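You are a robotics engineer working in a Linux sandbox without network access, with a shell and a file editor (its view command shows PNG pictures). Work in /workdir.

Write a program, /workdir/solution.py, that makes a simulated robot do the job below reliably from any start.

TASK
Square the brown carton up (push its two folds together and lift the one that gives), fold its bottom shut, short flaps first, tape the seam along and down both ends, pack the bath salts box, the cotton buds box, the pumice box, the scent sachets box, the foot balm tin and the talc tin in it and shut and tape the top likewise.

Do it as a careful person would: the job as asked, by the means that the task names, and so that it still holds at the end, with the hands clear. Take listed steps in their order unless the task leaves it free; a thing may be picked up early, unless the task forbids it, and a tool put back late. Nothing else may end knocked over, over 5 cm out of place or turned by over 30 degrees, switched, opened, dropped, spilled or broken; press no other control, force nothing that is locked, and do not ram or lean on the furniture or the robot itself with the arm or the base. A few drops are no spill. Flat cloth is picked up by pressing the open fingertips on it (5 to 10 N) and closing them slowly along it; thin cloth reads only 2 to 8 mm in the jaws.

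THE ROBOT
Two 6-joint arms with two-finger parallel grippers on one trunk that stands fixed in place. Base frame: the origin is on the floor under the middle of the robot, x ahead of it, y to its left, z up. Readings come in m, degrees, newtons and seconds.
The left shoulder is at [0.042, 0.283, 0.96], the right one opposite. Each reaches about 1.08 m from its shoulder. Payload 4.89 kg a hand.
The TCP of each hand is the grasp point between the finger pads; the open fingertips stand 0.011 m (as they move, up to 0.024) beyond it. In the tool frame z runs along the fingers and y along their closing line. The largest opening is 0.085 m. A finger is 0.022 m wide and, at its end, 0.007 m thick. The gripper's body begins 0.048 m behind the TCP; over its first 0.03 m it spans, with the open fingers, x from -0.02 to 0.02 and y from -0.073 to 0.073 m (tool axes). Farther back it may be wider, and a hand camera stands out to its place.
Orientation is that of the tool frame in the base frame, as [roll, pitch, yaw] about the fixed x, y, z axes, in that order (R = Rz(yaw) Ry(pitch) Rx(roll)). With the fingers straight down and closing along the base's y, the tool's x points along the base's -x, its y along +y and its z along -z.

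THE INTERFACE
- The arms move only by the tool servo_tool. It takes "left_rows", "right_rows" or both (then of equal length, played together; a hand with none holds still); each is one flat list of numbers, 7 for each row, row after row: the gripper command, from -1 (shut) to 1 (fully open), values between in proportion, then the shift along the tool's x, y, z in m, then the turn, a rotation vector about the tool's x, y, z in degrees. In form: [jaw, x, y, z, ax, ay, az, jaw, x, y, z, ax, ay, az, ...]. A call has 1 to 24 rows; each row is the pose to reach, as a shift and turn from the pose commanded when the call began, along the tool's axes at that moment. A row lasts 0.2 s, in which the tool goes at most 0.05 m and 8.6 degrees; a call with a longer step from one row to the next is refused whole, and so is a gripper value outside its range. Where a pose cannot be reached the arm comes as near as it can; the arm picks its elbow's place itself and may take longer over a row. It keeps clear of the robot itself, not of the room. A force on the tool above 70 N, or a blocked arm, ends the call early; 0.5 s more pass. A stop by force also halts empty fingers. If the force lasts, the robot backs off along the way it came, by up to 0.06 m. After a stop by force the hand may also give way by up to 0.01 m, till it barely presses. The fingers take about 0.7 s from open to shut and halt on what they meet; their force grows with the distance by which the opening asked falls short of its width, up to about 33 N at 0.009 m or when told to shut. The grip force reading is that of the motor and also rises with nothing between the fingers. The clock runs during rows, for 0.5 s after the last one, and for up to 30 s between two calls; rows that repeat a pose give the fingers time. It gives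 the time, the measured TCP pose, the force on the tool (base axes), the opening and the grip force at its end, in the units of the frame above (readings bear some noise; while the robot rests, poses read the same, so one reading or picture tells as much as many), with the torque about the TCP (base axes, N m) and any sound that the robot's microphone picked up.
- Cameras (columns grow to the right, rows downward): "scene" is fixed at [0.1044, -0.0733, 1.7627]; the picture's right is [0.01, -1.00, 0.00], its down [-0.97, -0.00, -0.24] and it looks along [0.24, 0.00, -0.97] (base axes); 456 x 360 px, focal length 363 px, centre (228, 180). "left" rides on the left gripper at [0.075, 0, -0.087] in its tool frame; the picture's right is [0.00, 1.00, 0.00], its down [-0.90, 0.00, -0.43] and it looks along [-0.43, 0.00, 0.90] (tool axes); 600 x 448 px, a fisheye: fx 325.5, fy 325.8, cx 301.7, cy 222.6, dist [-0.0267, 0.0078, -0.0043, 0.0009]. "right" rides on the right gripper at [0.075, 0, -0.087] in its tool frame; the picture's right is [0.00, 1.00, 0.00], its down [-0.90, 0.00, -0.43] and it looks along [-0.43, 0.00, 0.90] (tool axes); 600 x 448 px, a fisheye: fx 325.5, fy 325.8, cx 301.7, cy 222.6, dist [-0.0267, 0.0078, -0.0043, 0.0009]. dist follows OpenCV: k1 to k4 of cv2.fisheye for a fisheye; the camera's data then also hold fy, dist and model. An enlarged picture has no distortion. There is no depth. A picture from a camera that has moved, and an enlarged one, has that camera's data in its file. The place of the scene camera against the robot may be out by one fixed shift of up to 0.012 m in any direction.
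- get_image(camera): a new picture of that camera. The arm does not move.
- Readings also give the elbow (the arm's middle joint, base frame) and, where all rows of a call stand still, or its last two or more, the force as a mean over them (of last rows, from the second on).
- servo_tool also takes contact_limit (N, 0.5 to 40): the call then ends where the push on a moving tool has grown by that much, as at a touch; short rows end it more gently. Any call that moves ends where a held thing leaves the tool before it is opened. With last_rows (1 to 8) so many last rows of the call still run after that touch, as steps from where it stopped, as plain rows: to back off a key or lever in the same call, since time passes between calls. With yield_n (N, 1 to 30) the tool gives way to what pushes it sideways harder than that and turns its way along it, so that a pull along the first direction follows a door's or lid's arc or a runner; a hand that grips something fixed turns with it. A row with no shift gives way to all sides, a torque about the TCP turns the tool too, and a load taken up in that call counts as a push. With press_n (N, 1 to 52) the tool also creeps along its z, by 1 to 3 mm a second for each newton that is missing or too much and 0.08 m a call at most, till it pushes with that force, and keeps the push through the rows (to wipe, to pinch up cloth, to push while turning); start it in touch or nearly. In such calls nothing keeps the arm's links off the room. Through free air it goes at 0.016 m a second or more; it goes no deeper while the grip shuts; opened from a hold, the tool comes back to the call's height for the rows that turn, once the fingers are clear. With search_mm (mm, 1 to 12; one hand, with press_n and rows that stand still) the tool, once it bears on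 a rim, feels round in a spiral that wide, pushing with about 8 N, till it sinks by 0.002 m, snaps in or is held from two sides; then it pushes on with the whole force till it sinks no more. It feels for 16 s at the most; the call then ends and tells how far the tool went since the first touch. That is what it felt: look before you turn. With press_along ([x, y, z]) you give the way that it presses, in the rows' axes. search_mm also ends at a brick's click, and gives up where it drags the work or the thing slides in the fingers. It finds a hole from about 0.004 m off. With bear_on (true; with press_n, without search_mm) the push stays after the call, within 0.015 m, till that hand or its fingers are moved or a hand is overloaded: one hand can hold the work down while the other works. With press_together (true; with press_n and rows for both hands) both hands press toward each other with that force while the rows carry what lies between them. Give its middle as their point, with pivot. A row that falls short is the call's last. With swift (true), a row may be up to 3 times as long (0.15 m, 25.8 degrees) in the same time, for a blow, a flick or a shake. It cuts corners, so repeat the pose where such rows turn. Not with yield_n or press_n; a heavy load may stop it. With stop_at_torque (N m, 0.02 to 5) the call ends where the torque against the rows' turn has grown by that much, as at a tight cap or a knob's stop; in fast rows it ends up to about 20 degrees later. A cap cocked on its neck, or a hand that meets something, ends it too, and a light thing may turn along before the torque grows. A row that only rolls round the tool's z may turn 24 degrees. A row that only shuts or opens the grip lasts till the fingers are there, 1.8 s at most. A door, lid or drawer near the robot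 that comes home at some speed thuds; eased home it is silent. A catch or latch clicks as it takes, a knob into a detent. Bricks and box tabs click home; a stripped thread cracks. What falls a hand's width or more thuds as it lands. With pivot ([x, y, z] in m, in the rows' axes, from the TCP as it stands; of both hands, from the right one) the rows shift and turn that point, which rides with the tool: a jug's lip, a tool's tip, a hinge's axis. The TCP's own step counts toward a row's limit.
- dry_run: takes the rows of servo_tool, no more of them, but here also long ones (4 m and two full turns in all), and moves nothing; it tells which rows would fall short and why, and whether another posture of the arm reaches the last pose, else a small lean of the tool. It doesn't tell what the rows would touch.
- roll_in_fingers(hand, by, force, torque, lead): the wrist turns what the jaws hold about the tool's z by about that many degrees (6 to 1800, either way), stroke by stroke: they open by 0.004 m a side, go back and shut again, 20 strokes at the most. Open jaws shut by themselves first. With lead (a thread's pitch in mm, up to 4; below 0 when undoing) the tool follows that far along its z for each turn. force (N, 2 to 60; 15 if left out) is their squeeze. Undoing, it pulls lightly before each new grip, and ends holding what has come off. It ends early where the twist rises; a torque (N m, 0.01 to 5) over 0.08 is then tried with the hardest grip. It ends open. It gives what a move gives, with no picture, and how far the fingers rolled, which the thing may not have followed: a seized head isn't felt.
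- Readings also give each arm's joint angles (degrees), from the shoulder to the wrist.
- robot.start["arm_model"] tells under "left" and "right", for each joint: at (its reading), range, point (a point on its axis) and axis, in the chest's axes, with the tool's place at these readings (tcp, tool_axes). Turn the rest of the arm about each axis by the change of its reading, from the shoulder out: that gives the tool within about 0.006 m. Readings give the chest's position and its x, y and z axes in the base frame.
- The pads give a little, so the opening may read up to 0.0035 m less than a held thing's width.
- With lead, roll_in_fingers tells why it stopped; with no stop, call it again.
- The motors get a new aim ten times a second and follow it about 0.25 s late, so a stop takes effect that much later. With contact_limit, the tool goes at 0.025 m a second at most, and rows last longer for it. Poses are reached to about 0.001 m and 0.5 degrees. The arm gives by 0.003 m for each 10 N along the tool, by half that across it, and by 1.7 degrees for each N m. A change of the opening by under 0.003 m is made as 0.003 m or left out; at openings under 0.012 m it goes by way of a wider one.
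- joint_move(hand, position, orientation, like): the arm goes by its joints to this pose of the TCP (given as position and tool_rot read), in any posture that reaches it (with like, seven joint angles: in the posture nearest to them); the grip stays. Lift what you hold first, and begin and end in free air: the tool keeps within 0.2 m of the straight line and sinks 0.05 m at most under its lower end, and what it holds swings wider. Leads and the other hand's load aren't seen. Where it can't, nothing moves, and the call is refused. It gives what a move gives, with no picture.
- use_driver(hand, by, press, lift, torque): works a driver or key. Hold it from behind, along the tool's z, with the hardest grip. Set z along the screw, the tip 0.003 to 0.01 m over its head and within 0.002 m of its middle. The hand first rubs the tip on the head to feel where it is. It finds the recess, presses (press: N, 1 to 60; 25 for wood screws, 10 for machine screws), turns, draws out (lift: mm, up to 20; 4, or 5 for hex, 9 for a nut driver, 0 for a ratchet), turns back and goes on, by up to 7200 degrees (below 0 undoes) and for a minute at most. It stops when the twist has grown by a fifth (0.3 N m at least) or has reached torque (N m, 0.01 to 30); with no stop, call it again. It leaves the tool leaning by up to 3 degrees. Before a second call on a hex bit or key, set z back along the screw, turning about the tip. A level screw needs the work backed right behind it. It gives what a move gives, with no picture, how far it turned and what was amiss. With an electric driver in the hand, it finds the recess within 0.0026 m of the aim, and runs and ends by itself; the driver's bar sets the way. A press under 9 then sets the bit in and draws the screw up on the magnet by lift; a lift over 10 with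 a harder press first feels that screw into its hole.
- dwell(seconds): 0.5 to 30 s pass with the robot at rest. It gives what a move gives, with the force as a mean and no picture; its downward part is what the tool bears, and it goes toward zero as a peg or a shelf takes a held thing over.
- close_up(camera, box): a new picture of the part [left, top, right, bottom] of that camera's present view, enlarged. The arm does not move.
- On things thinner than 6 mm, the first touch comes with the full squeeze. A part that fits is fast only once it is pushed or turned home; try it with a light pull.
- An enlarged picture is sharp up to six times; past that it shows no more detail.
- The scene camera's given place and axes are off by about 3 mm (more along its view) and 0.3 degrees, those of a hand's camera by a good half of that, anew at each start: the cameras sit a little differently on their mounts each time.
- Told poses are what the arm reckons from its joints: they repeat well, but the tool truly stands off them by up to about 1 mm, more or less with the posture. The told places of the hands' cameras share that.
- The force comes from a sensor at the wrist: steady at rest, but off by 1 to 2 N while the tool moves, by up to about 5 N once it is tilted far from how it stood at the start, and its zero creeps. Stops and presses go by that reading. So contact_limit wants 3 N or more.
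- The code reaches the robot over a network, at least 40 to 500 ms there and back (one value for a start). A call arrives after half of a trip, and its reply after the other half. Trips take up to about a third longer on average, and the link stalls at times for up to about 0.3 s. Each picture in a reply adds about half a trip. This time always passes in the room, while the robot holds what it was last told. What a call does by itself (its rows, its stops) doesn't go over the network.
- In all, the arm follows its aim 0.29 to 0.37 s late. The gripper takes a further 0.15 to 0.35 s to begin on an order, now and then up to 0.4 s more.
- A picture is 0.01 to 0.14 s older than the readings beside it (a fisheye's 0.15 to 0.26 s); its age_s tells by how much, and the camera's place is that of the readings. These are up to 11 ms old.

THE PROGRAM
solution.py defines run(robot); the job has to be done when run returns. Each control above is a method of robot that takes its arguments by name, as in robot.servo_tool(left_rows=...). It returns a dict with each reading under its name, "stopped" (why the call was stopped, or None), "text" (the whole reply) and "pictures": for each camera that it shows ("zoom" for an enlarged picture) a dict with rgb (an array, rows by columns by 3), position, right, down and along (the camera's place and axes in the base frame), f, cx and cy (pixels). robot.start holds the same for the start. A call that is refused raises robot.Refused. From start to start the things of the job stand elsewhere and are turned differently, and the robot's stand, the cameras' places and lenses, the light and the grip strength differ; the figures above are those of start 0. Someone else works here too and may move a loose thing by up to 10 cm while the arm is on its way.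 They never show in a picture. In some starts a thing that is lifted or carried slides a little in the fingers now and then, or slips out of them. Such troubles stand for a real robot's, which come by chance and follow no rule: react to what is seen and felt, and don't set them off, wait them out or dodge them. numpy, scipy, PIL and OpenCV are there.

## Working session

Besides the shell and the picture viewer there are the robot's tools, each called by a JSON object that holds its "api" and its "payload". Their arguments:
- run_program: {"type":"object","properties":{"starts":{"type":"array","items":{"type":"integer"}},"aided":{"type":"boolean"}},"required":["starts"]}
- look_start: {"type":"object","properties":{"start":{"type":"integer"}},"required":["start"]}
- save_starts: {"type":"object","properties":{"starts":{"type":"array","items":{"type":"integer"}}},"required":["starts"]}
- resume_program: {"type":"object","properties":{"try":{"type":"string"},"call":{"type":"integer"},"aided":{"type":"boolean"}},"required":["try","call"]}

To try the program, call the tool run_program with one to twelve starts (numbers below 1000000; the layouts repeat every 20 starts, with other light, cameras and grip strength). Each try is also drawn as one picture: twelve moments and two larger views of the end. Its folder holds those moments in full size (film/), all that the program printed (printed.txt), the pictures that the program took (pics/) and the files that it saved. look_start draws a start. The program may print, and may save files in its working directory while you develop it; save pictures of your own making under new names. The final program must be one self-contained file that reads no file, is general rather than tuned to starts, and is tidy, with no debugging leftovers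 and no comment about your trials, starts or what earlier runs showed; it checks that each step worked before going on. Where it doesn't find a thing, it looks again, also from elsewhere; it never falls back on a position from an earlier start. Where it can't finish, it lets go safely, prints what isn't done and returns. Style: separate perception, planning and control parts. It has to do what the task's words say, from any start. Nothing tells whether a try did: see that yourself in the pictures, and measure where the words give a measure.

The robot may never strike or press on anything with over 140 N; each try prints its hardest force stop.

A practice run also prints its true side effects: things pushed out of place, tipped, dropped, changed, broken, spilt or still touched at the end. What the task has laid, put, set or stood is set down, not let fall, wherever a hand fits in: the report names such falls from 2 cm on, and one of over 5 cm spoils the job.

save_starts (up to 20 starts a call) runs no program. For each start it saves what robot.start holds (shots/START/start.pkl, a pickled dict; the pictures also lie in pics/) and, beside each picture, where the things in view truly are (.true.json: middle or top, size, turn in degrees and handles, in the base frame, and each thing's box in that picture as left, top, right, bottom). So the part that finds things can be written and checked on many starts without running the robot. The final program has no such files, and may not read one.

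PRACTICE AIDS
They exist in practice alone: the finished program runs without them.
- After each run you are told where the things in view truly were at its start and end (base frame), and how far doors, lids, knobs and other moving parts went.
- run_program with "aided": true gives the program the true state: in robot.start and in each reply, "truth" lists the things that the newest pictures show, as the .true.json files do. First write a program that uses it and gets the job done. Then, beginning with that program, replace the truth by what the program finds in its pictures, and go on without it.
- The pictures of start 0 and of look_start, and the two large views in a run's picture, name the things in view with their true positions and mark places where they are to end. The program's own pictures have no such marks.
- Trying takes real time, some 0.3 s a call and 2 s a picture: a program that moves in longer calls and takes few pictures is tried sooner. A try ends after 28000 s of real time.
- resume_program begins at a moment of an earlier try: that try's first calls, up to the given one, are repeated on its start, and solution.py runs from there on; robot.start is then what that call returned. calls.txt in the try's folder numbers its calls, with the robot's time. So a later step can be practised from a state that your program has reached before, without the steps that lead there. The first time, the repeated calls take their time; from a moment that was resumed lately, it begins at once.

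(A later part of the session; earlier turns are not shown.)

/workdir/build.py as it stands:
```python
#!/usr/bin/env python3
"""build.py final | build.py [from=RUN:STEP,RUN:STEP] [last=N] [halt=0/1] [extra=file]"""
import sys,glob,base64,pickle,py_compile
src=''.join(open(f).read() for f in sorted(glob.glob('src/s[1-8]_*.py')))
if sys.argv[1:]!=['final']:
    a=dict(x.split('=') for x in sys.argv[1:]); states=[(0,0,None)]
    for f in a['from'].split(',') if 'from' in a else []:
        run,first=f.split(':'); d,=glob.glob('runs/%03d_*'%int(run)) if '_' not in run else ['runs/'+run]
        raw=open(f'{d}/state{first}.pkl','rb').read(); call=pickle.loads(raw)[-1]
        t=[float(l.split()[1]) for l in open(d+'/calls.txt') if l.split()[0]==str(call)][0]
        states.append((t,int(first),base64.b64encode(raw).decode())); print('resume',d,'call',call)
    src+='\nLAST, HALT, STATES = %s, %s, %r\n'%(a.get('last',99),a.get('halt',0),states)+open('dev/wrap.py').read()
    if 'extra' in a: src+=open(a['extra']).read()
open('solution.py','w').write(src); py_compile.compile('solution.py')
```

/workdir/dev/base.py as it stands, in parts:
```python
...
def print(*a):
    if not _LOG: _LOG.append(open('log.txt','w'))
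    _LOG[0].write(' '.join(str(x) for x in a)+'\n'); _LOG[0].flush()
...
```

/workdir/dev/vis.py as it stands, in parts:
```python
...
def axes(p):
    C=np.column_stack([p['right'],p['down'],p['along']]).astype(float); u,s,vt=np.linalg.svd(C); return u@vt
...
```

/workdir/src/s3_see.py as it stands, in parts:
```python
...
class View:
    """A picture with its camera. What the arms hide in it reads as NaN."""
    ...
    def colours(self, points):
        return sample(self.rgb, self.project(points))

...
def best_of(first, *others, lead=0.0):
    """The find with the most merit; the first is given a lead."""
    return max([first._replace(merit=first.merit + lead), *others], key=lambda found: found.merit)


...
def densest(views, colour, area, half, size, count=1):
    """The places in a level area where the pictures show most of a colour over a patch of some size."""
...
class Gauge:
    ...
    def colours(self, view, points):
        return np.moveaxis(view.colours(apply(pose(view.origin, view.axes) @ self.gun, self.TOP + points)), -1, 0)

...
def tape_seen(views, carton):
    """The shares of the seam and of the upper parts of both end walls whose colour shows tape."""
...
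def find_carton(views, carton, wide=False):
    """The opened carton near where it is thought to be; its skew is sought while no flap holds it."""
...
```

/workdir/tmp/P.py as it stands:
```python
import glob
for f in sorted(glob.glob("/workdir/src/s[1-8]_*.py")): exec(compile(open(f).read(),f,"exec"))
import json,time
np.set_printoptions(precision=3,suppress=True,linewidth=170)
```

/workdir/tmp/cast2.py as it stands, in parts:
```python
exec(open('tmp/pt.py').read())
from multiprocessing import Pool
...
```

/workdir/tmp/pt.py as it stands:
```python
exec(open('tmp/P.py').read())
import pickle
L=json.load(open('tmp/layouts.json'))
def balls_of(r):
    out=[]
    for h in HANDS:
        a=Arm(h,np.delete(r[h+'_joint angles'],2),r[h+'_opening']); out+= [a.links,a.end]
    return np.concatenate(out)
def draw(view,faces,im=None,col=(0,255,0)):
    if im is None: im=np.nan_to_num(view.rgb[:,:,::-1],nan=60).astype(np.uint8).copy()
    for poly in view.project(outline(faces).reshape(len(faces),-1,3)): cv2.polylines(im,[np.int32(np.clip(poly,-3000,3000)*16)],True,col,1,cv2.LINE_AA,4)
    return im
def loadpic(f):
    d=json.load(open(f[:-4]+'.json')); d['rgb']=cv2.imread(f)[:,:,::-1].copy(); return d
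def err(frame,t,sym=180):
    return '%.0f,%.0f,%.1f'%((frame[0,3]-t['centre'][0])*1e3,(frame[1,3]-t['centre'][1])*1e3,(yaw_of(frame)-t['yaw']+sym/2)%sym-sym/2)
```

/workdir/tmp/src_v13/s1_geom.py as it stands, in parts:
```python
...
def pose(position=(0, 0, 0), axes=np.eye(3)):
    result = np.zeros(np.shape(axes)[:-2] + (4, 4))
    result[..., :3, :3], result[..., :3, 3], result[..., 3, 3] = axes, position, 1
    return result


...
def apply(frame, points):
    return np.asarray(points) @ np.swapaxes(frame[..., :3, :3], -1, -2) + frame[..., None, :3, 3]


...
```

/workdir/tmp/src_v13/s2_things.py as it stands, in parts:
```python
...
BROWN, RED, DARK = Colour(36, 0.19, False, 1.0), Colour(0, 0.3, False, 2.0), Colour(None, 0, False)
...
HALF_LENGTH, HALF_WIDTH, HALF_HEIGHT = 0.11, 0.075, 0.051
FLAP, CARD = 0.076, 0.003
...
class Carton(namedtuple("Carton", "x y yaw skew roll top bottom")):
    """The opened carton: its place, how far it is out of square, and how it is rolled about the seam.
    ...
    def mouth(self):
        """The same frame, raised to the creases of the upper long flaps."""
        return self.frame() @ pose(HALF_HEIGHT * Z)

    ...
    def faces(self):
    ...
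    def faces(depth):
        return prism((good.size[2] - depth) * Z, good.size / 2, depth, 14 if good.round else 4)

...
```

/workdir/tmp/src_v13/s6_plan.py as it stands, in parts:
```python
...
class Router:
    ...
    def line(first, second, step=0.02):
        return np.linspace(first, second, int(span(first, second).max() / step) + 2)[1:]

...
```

View /workdir/runs/058_start90/film.png

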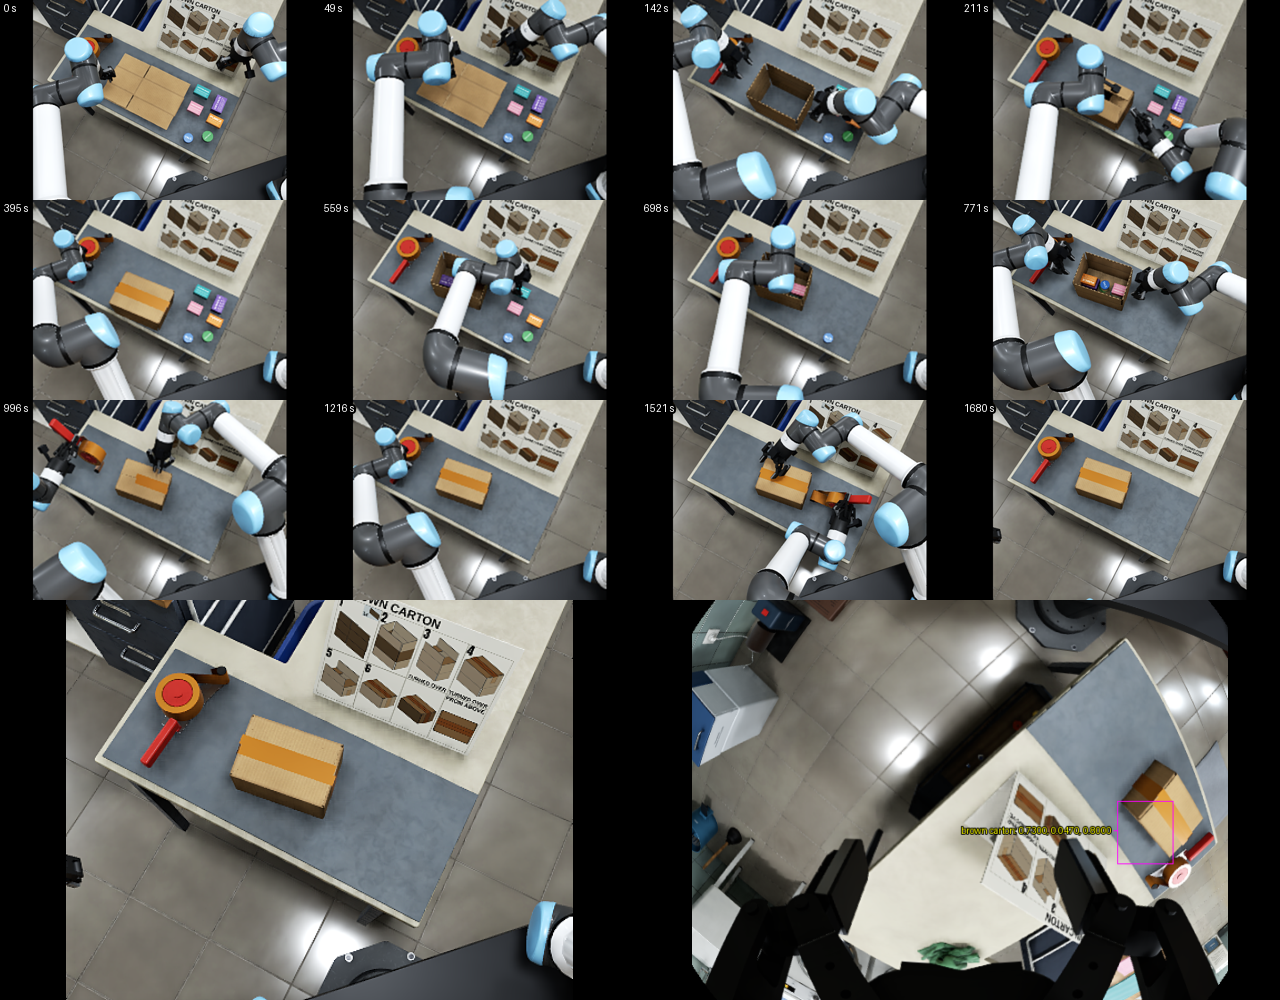

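```bash
cd /workdir; cat > tmp/mont.py <<'E'
import sys,glob,cv2,numpy as np
d,a,b=sys.argv[1],int(sys.argv[2]),int(sys.argv[3]); w=int(sys.argv[4]) if len(sys.argv)>4 else 250
fs=[f for f in sorted(glob.glob('runs/%s/pics/*.png'%d)) if a<=int(f.split('/')[-1].split('_')[0])<=b]
t=[]
for f in fs:
    im=cv2.resize(cv2.imread(f),(w,w*3//4),interpolation=cv2.INTER_AREA); cv2.putText(im,f.split('/')[-1][:-4],(2,12),0,0.45,(0,255,255),1); t.append(im)
n=2000//w
while len(t)%n: t.append(0*t[0])
cv2.imwrite('tmp/m2.png',np.vstack([np.hstack(t[i:i+n]) for i in range(0,len(t),n)])); print(len(fs))
E
python3 tmp/mont.py 058_start90 400 900; sed -n 385,677p runs/058_start90/calls.txt | awk '{printf "%s:%d%s ", $1,$2,($4=="get_image"?"i":"")}'
```

```text
76
385:984 386:986 387:988 388:990 389:996 390:998 391:999i 392:1003 393:1007 394:1009 395:1013 396:1014 397:1017 398:1018 399:1023 400:1024i 401:1024i 402:1026 403:1026i 404:1027i 405:1032 406:1034 407:1034i 408:1035i 409:1036 410:1037i 411:1037i 412:1040 413:1040i 414:1040i 415:1045 416:1045i 417:1045i 418:1051 419:1054 420:1054i 421:1059 422:1059i 423:1066 424:1066i 425:1068 426:1070 427:1073 428:1073i 429:1077 430:1079 431:1086 432:1091 433:1096 434:1096i 435:1096i 436:1097i 437:1097i 438:1101 439:1105 440:1107 441:1109 442:1110 443:1112 444:1114 445:1116 446:1119 447:1124 448:1125 449:1127 450:1129 451:1132 452:1134 453:1137 454:1140 455:1143 456:1144 457:1146 458:1149 459:1151 460:1154 461:1157 462:1159 463:1162 464:1164 465:1166 466:1167i 467:1175 468:1181 469:1182 470:1184 471:1186 472:1188 473:1190 474:1192 475:1198 476:1200 477:1200i 478:1204 479:1208 480:1210 481:1214 482:1216 483:1218 484:1220 485:1225 486:1225i 487:1225i 488:1227 489:1227i 490:1228i 491:1233 492:1236 493:1236i 494:1236i 495:1238 496:1238i 497:1238i 498:1241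 499:1241i 500:1241i 501:1246 502:1246i 503:1247i 504:1252 505:1255 506:1255i 507:1260 508:1265 509:1265i 510:1273 511:1278 512:1278i 513:1279 514:1282 515:1284 516:1284i 517:1289 518:1291 519:1299 520:1302 521:1307 522:1310 523:1310i 524:1311i 525:1311i 526:1311i 527:1316 528:1319 529:1321 530:1323 531:1325 532:1328 533:1329 534:1332 535:1337 536:1338 537:1340 538:1343 539:1345 540:1347 541:1350 542:1353 543:1356 544:1358 545:1359 546:1362 547:1365 548:1367 549:1370 550:1373 551:1375 552:1378 553:1379 554:1381 555:1381i 556:1390 557:1395 558:1397 559:1399 560:1401 561:1403 562:1405 563:1411 564:1414 565:1414i 566:1418 567:1422 568:1424 569:1428 570:1430 571:1432 572:1434 573:1439 574:1439i 575:1439i 576:1441 577:1442i 578:1442i 579:1447 580:1450 581:1450i 582:1450i 583:1452 584:1452i 585:1452i 586:1455 587:1455i 588:1456i 589:1460 590:1460i 591:1461i 592:1466 593:1469 594:1469i 595:1474 596:1479 597:1479i 598:1487 599:1492 600:1492i 601:1494 602:1496 603:1498 604:1498i 605:1503 606:1505 607:1514 608:1516 609:1520 610:1520i 611:1520i 612:1521i 613:1521i 614:1525 615:1529 616:1531 617:1533 618:1535 619:1537 620:1539 621:1541 622:1546 623:1548 624:1550 625:1552 626:1554 627:1557 628:1559 629:1562 630:1565 631:1567 632:1569 633:1571 634:1574 635:1575 636:1578 637:1580 638:1582 639:1585 640:1588 641:1590 642:1592 643:1592i 644:1601 645:1606 646:1608 647:1610 648:1611 649:1614 650:1616 651:1617 652:1623 653:1626 654:1626i 655:1630 656:1634 657:1636 658:1640 659:1642 660:1644 661:1645 662:1650 663:1651i 664:1651i 665:1653 666:1653i 667:1654i 668:1659 669:1661 670:1662i 671:1662i 672:1667 673:1667i 674:1671 675:1671i 676:1678 677:1679 
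```

View /workdir/tmp/m2.png

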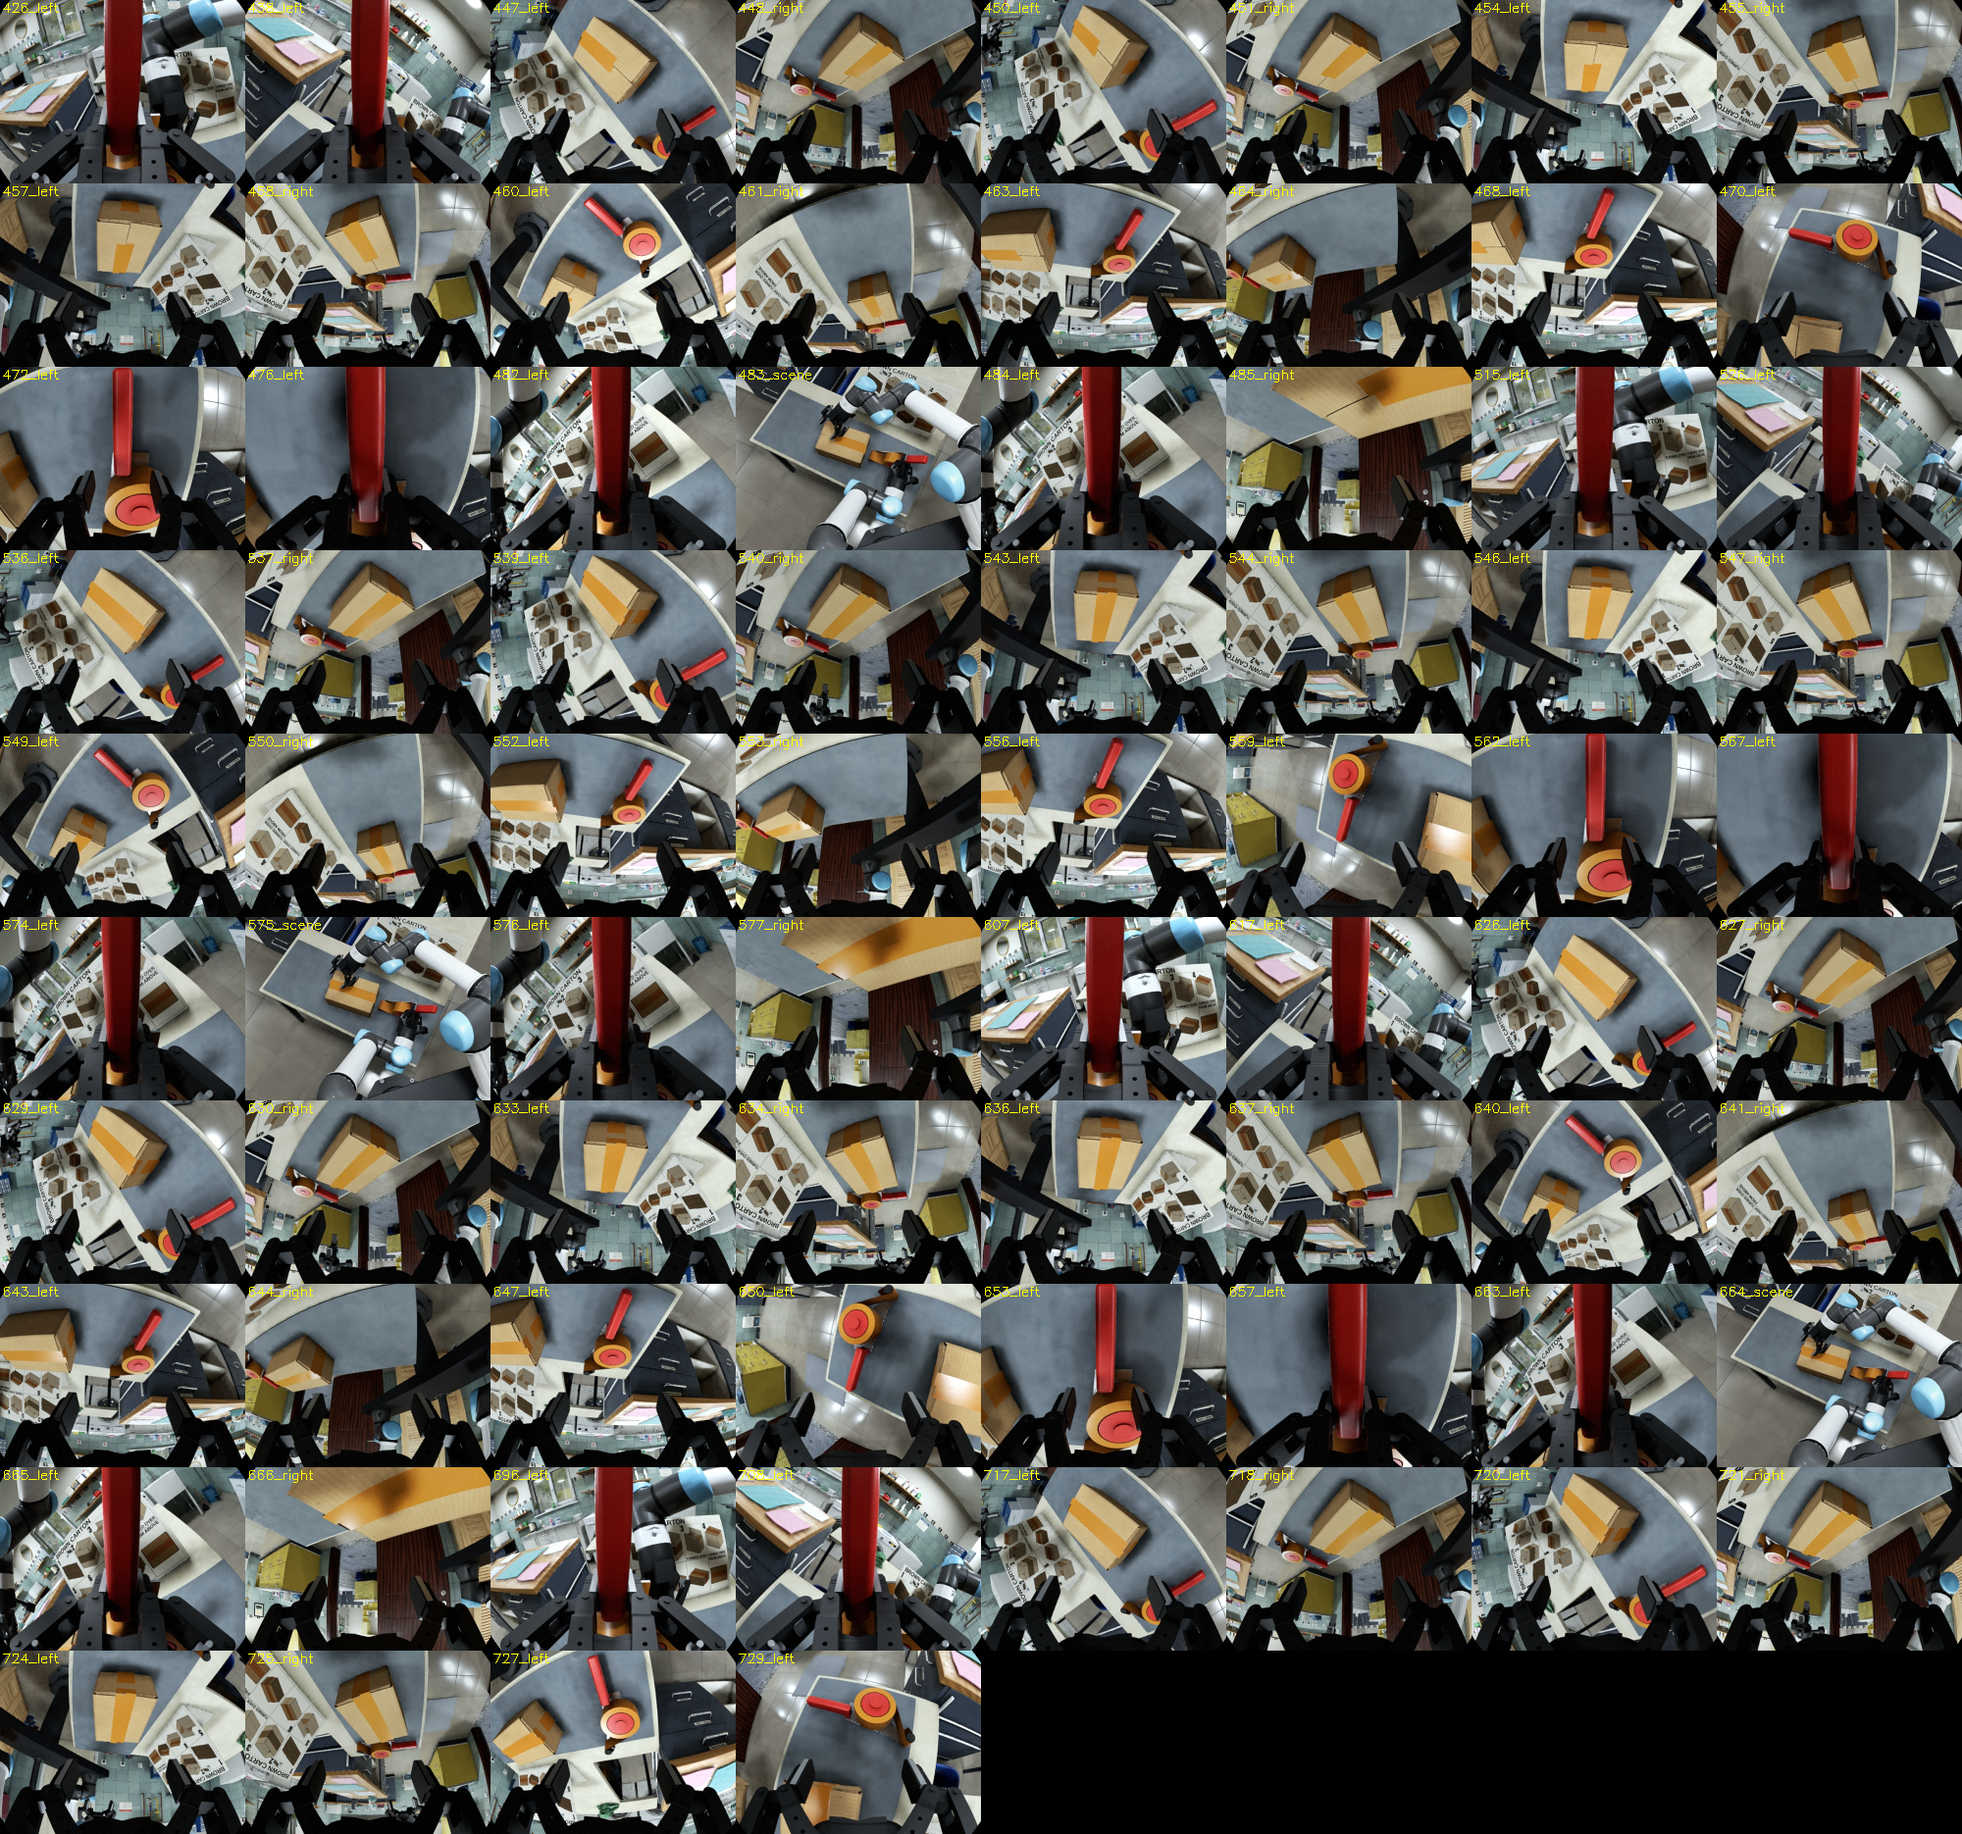

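```bash
cd /workdir; python3 -c "
import cv2,numpy as np
d='runs/058_start90/pics/'
t=[cv2.resize(cv2.imread(d+f+'.png')[0:250,170:430],None,fx=1.9,fy=1.9,interpolation=cv2.INTER_CUBIC) for f in ['454_left','543_left','633_left','724_left','455_right','544_right','634_right','725_right']]
cv2.imwrite('tmp/m2.png',np.vstack([np.hstack(t[:4]),np.hstack(t[4:])]))
"; grep -n "FIRST_WALL\|STROKE\|SECOND_\|_SEAM\|TEARING\|def rolling\|def gun_give" src/s5_moves.py; sed -n '/^STROKE/,/^def taping_parts/p' src/s5_moves.py; sed -n '/^def taping_parts/,/^def /p' src/s5_moves.py
```

```text
204:STROKE = turned(Z, 180)
205:STROKE_BEND, GUN_TIP = -1, 65
215:FIRST_WALL = [(-WALL_AT, height, START_SLOPE) for height in (-LEG - 0.003, 0.005 - LEG, -0.028, -0.005)]
218:EARLY_SEAM = stages((0, TOP_START, TOP_AT, TOP_SLOPE), (2, HAND_OVER, TOP_AT, TOP_SLOPE))
219:LATE_SEAM = stages((0, HAND_OVER, TOP_AT, TOP_SLOPE), (6, 0.092, TOP_AT, 74), (1, TOP_END, TOP_AT, LATE_SLOPE))
220:SECOND_CORNER = stages((0, 0.109, TOP_AT + 0.004, 78), (4, 0.121, TOP_AT + 0.002, 105),
222:SECOND_WALL = stages((0, WALL_AT, WALL_TOP, END_SLOPE), (2, WALL_AT, -LEG, END_SLOPE))
223:TEARING = stages((0, WALL_AT + 0.005, -LEG, END_SLOPE), (4, WALL_AT + 0.03, -LEG, 135), (5, WALL_AT + 0.08, 0.03, 125))
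264:def rolling(in_hand, along, height, slope, push=0 * Z):
270:def gun_give(slope):
292:                       + [[row] for row in rows[1:]], {"left": STROKE_BEND, "right": bend}, key, load)
297:    before = gun((-WALL_AT - 0.03, -LEG, START_SLOPE), *FIRST_CORNER[::2], EARLY_SEAM[-1])
298:    after = before[-1:] + gun(LATE_SEAM[3], *SECOND_CORNER[::4], TEARING[0], TEARING[-1])
303:    return ([Option([[row] for row in before + after], {"left": STROKE_BEND}, None, load)],
STROKE = turned(Z, 180)
STROKE_BEND, GUN_TIP = -1, 65
WALL_AT, TOP_AT = HALF_LENGTH + CARD + ROLLER_RADIUS, CARD + ROLLER_RADIUS    # the roller's middle in touch
LEG, WALL_TOP, TOP_START, HAND_OVER, TOP_END = 0.056, -0.014, -0.099, -0.055, 0.107
START_SLOPE, TOP_SLOPE, LATE_SLOPE, END_SLOPE = 48, 63, 75, 159
GIVE_ALONG, GIVE_ACROSS = 0.0003, 0.002    # m/N at the roller, along and across its line to the grip
GUN_BALLS = np.array([(x, GUN_GRIP[1], 0, 0.017) for x in np.linspace(-0.14, -0.04, 5)]
                     + [(*(GUN_ROLL + 0.028 * (X * cos(a) + Y * sin(a))), 0.032) for a in range(0, 360, 60)]
                     + [(0.1, -0.03, 0, 0.03), (0.128, -0.04, 0, 0.029)])

# The roller's way: along, height, slope. Round a corner it goes clear, as it would catch in the creases.
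FIRST_WALL = [(-WALL_AT, height, START_SLOPE) for height in (-LEG - 0.003, 0.005 - LEG, -0.028, -0.005)]
FIRST_CORNER = stages((0, -WALL_AT - 0.004, -0.003, START_SLOPE), (2, -WALL_AT - 0.003, 0.012, 54),
                      (2, 0.005 - WALL_AT, 0.021, 60), (2, TOP_START, TOP_AT + 0.007, TOP_SLOPE))
EARLY_SEAM = stages((0, TOP_START, TOP_AT, TOP_SLOPE), (2, HAND_OVER, TOP_AT, TOP_SLOPE))
LATE_SEAM = stages((0, HAND_OVER, TOP_AT, TOP_SLOPE), (6, 0.092, TOP_AT, 74), (1, TOP_END, TOP_AT, LATE_SLOPE))
SECOND_CORNER = stages((0, 0.109, TOP_AT + 0.004, 78), (4, 0.121, TOP_AT + 0.002, 105),
                       (4, WALL_AT + 0.006, 0.005, 130), (4, WALL_AT + 0.006, WALL_TOP, END_SLOPE))
SECOND_WALL = stages((0, WALL_AT, WALL_TOP, END_SLOPE), (2, WALL_AT, -LEG, END_SLOPE))
TEARING = stages((0, WALL_AT + 0.005, -LEG, END_SLOPE), (4, WALL_AT + 0.03, -LEG, 135), (5, WALL_AT + 0.08, 0.03, 125))


def gun_in_hand(lean):
    """The gun's frame in the axes of a hand that took its handle, leaning toward the handle's end."""
    back, side = leaning(-X, lean)
    return np.linalg.inv(fingertips(GUN_GRIP - finger_length(0) * back, back, side, 0).tool)


def gun_hand_spaces(frame):
    """Where the hand goes to take the gun, and to tip it over if it stands on edge."""
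    over = [] if upright(frame) else [placed(*apply(frame, [HANDLE])[0], yaw_of(frame)) @ pose(0.1 * Z)]
    return [Box(middle, np.array([0.085, 0.072, 0.13])) for middle in [frame @ pose(GUN_GRIP + (-0.03, 0, 0.1))] + over]


def gun_options(in_hand, frame):
    """For a gun that rests in a frame, given in that frame: ready, at the handle, tipped, lifted.

    The pads cannot hold the gun level by its handle, so it is tipped on its rim before it leaves the board.
    """
    def row(opening, height=0.0, share=0.0, yaw=0, back=0.0):
        tipped = placed(*(GUN_GRIP - share * back * X), share * yaw) @ turned(X, -share * GUN_TIP) @ pose(-GUN_GRIP)
        height += max(0.0, -GUN_LEVEL - apply(tipped, [GUN_RIM])[0, 2])
        return {"left": Key(pose(height * Z) @ tipped @ np.linalg.inv(in_hand), opening)}

    if upright(frame):
        ways = ((0, 0), (25, 0), (25, 0.06), (50, 0), (50, 0.06), (25, 0.11), (50, 0.09), (70, 0.06), (50, 0.15),
                (-40, 0), (100, 0), (-80, 0))
        ends = [[[row(0.0, 0.0, share, *way) for share in np.linspace(0, 1, 16)], [row(0.0, 0.07, 1, *way)]]
                for way in ways]
    else:
        ends = [[[row(0.0)], [{"left": moved(row(0.0)["left"], 0.07 * frame[2, :3])}]]]
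    return [Option([[row(0.055, 0.07)], [row(0.055)], *end], {"left": bend}, None, carried(in_hand, GUN_BALLS))
            for bend in (1, -1) for end in ends]


def gun_axes(slope):
    """slope is the angle by which the gun points below the direction of the stroke."""
    return np.column_stack([X * cos(slope) - Z * sin(slope), -X * sin(slope) - Z * cos(slope), Y])


def rolling(in_hand, along, height, slope, push=0 * Z):
    """The left hand with the gun's roller at a place on the seam's plane, pushing with a force."""
    gun = pose(X * along + Z * height, gun_axes(slope)) @ pose(-GUN_ROLLER)
    return {"left": Key(pose(gun_give(slope) @ push) @ gun @ np.linalg.inv(in_hand), 0.0)}


def gun_give(slope):
    """How far the hand must go past the touch for each newton of push."""
    lever = gun_axes(slope) @ unit(GUN_ROLLER - GUN_GRIP)
    return GIVE_ACROSS * np.eye(3) + (GIVE_ALONG - GIVE_ACROSS) * np.outer(lever, lever)


def holding(along, across, heading, lean, camera, opening):
    """The right hand with the lowest edges of its fingertips on the shut flaps."""
    back, side = leaning(X * cos(heading) + Y * sin(heading), lean)
    return fingertips(np.array([along, across, CARD]) - 0.011 * side, back, camera * side, opening)


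def taping_parts(in_hand):
def taping_parts(in_hand):
    """Options for the gun's whole way, for the hand that holds both flaps down at first, and for
    the hand that holds the carton from beside the tape once that keeps them shut.
    """
    def gun(*places):
        return [rolling(in_hand, *place) for place in places]

    def helped(keys, rows):
        clear = [key for key in keys if box_gap(carried(key.tool, hand_balls(key.opening)[PALM]), [shut]) > 0.008]
        return [Option([[{**rows[0], "right": moved(key, 0.07 * Z)}], [{"right": moved(key, -0.007 * Z)}]]
                       + [[row] for row in rows[1:]], {"left": STROKE_BEND, "right": bend}, key, load)
                for key in clear for bend in (1, -1)]

    load = carried(in_hand, GUN_BALLS)
    shut = Box(pose(-0.1 * Z), np.array([HALF_LENGTH + CARD, HALF_WIDTH + CARD, 0.1 + CARD]))
    before = gun((-WALL_AT - 0.03, -LEG, START_SLOPE), *FIRST_CORNER[::2], EARLY_SEAM[-1])
    after = before[-1:] + gun(LATE_SEAM[3], *SECOND_CORNER[::4], TEARING[0], TEARING[-1])
    holders = [holding(along + 0.04 * sin(heading), 0, heading, lean, camera, 0.082) for heading, along, lean, camera
               in product((0, -25, -45, -126), (0.06, 0.096), (0, 20, 35, 45), (1, -1))]
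    braces = [holding(along, -0.067, heading, lean, camera, 0.013)
              for along, heading, lean, camera in product((-0.04, 0.03), (-60, -90, -120), (35, 50, 65), (1, -1))]
    return ([Option([[row] for row in before + after], {"left": STROKE_BEND}, None, load)],
            helped(holders, before), helped(braces, after))


# ---- The goods

HOVER = 0.01        # from this height a thing is set down by touch
Slot = namedtuple("Slot", "side place entry level")


def good_balls(name):
```

View /workdir/tmp/m2.png

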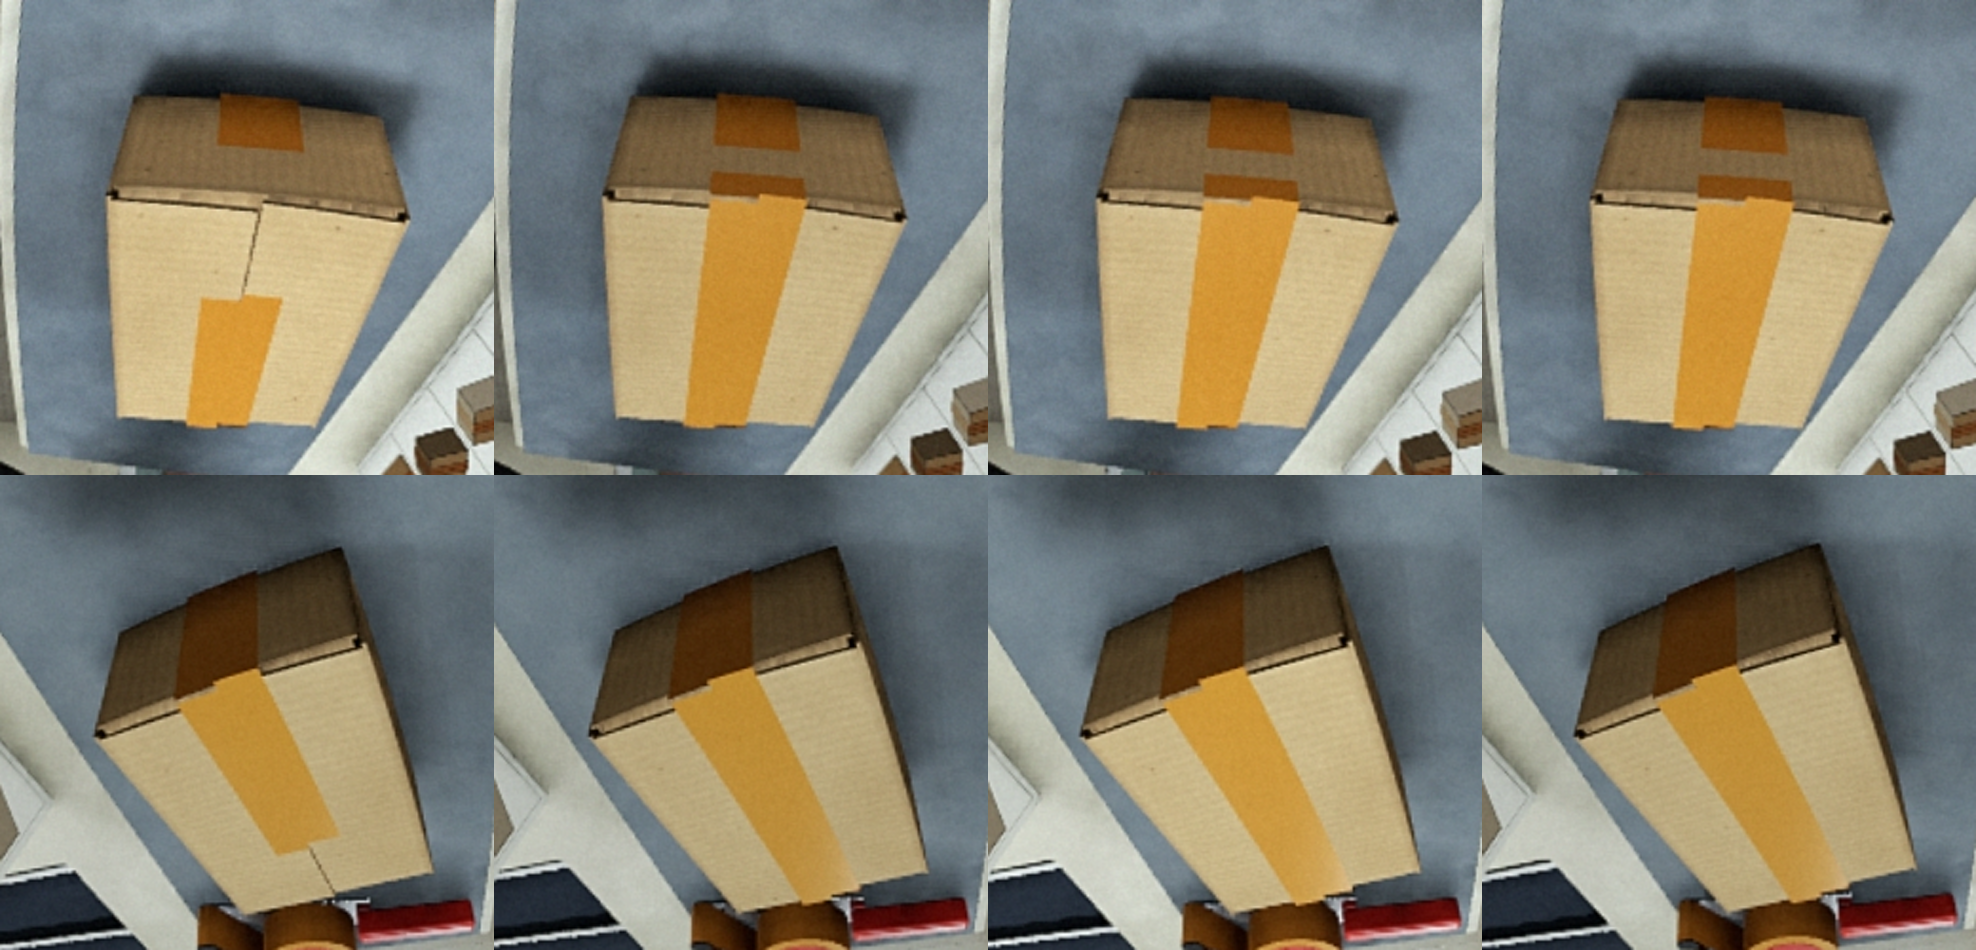

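```bash
cd /workdir
cat > tmp/ends2.py <<'E'
# unfolded tape views from the pictures of any run (clean builds too)
import sys
exec(open('tmp/pt.py').read())
from multiprocessing import Pool
def one(d):
    fs=sorted(glob.glob(d+'/pics/*.png')); cams=[f.split('_')[-1][:-4] for f in fs]
    def handle(f):
        im=cv2.imread(f)[20:200,285:320].astype(int); return np.mean((im[...,2]>1.6*im[...,1]+5))>0.9
    tiles=[]
    for i in range(len(fs)-4):
        if cams[i:i+5]==['left','left','right','left','right'] and handle(fs[i]) and not handle(fs[i+1]):
            vs=[View(loadpic(f)) for f in fs[i+1:i+5]]
            a,b=vs[2].origin,vs[3].origin
            p=np.mean([v.origin+v.axes[:,2]*(0.8-v.origin[2])/v.axes[2,2] for v in vs[:2]],0)
            place,=densest(vs,BROWN,pose((p[0],p[1],0.85)),(0.15,0.15),0.15)
            best=best_of(*(find_carton(vs,Carton(place[0],place[1],yaw,0,0,(90,90),(90,90))) for yaw in range(-165,0,15)))
            c=best.thing; m=c.mouth()
            s,y=np.meshgrid(np.linspace(-.22,.22,440),np.linspace(-.05,.05,100))
            e=HALF_LENGTH+CARD; P=np.stack([np.clip(s,-e,e),y,CARD-np.maximum(np.abs(s)-e,0)],-1); tile=np.zeros((100,440,3),np.uint8)
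            for view in vs[2:]:
                side=np.sign((view.origin-m[:3,3])@m[:3,0]); col=np.nan_to_num(view.colours(apply(m,P))); k=(s*side>=0); tile[k]=np.clip(col[k],0,255)[:,::-1]
            for x in (57,107,333,383): cv2.line(tile,(x,92),(x,100),(255,255,255),1)
            cv2.putText(tile,'%s #%s s%.2f %s'%(d.split('start')[-1],fs[i+1].split('/')[-1][:3],best.support,np.round(tape_seen(vs,c),2)),(3,12),0,0.4,(255,255,255),1); tiles.append(tile)
    return tiles
ds=sum([sorted(glob.glob('runs/%s*'%a)) for a in sys.argv[1:]],[])
with Pool(2) as p: T=sum(p.map(one,ds),[])
while len(T)%4: T.append(0*T[0])
cv2.imwrite('tmp/m2.png',np.vstack([np.hstack(T[i:i+4]) for i in range(0,len(T),4)]))
E
time python3 tmp/ends2.py 058
```

```text
real	0m12.807s
user	0m22.971s
sys	0m0.224s
```

View /workdir/tmp/m2.png

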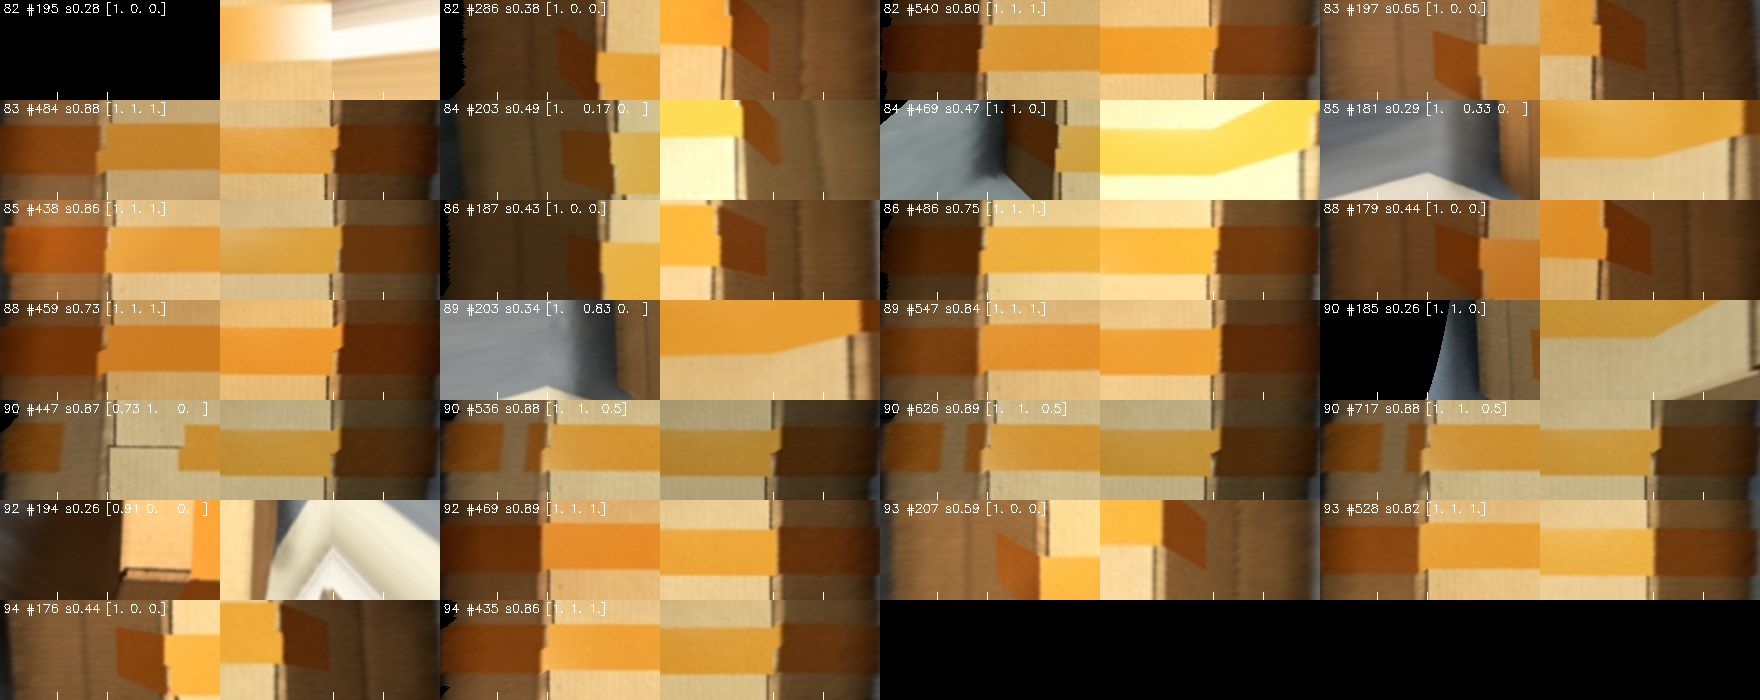

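```bash
cd /workdir; python3 - <<'E'
s=open('tmp/ends2.py').read()
s=s.replace("""            place,=densest(vs,BROWN,pose((p[0],p[1],0.85)),(0.15,0.15),0.15)
            best=best_of(*(find_carton(vs,Carton(place[0],place[1],yaw,0,0,(90,90),(90,90))) for yaw in range(-165,0,15)))
""","""            place,=densest(vs,BROWN,pose((p[0],p[1],0.87)),(0.15,0.15),0.15)
            yaw=np.degrees(np.arctan2(*(b-a)[1::-1]))
            best=best_of(*(find_carton(vs,Carton(place[0],place[1],yaw,0,*st),True) for st in ((0,(90,90),(90,90)),(180,(0,0),(90,90)))))
            CS.append((d,fs[i+1:i+5],tuple(best.thing)))
""").replace("    tiles=[]\n","    tiles=[];CS=[]\n").replace("    return tiles","    pickle.dump(CS,open(d+'/faces.pkl','wb'))\n    return tiles")
open('tmp/ends2.py','w').write(s)
E
time python3 tmp/ends2.py 058
```

```text
real	0m25.661s
user	0m46.964s
sys	0m0.198s
```

View /workdir/tmp/m2.png

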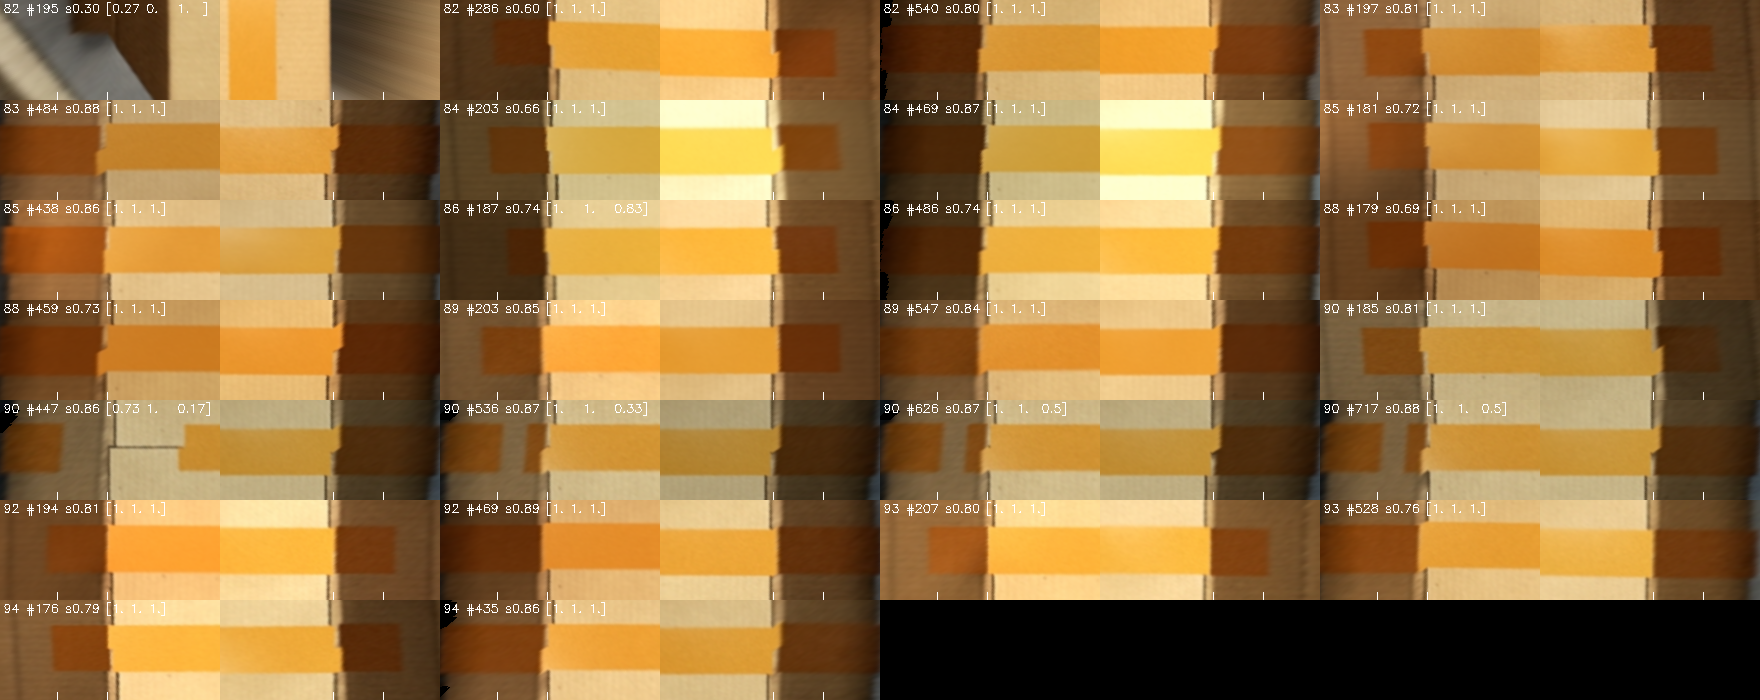

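```bash
cd /workdir; ./build.py && python3 -c "import ast;ast.parse(open('solution.py').read())" && cp -r src tmp/src_v14
```

```text
(no output)
```

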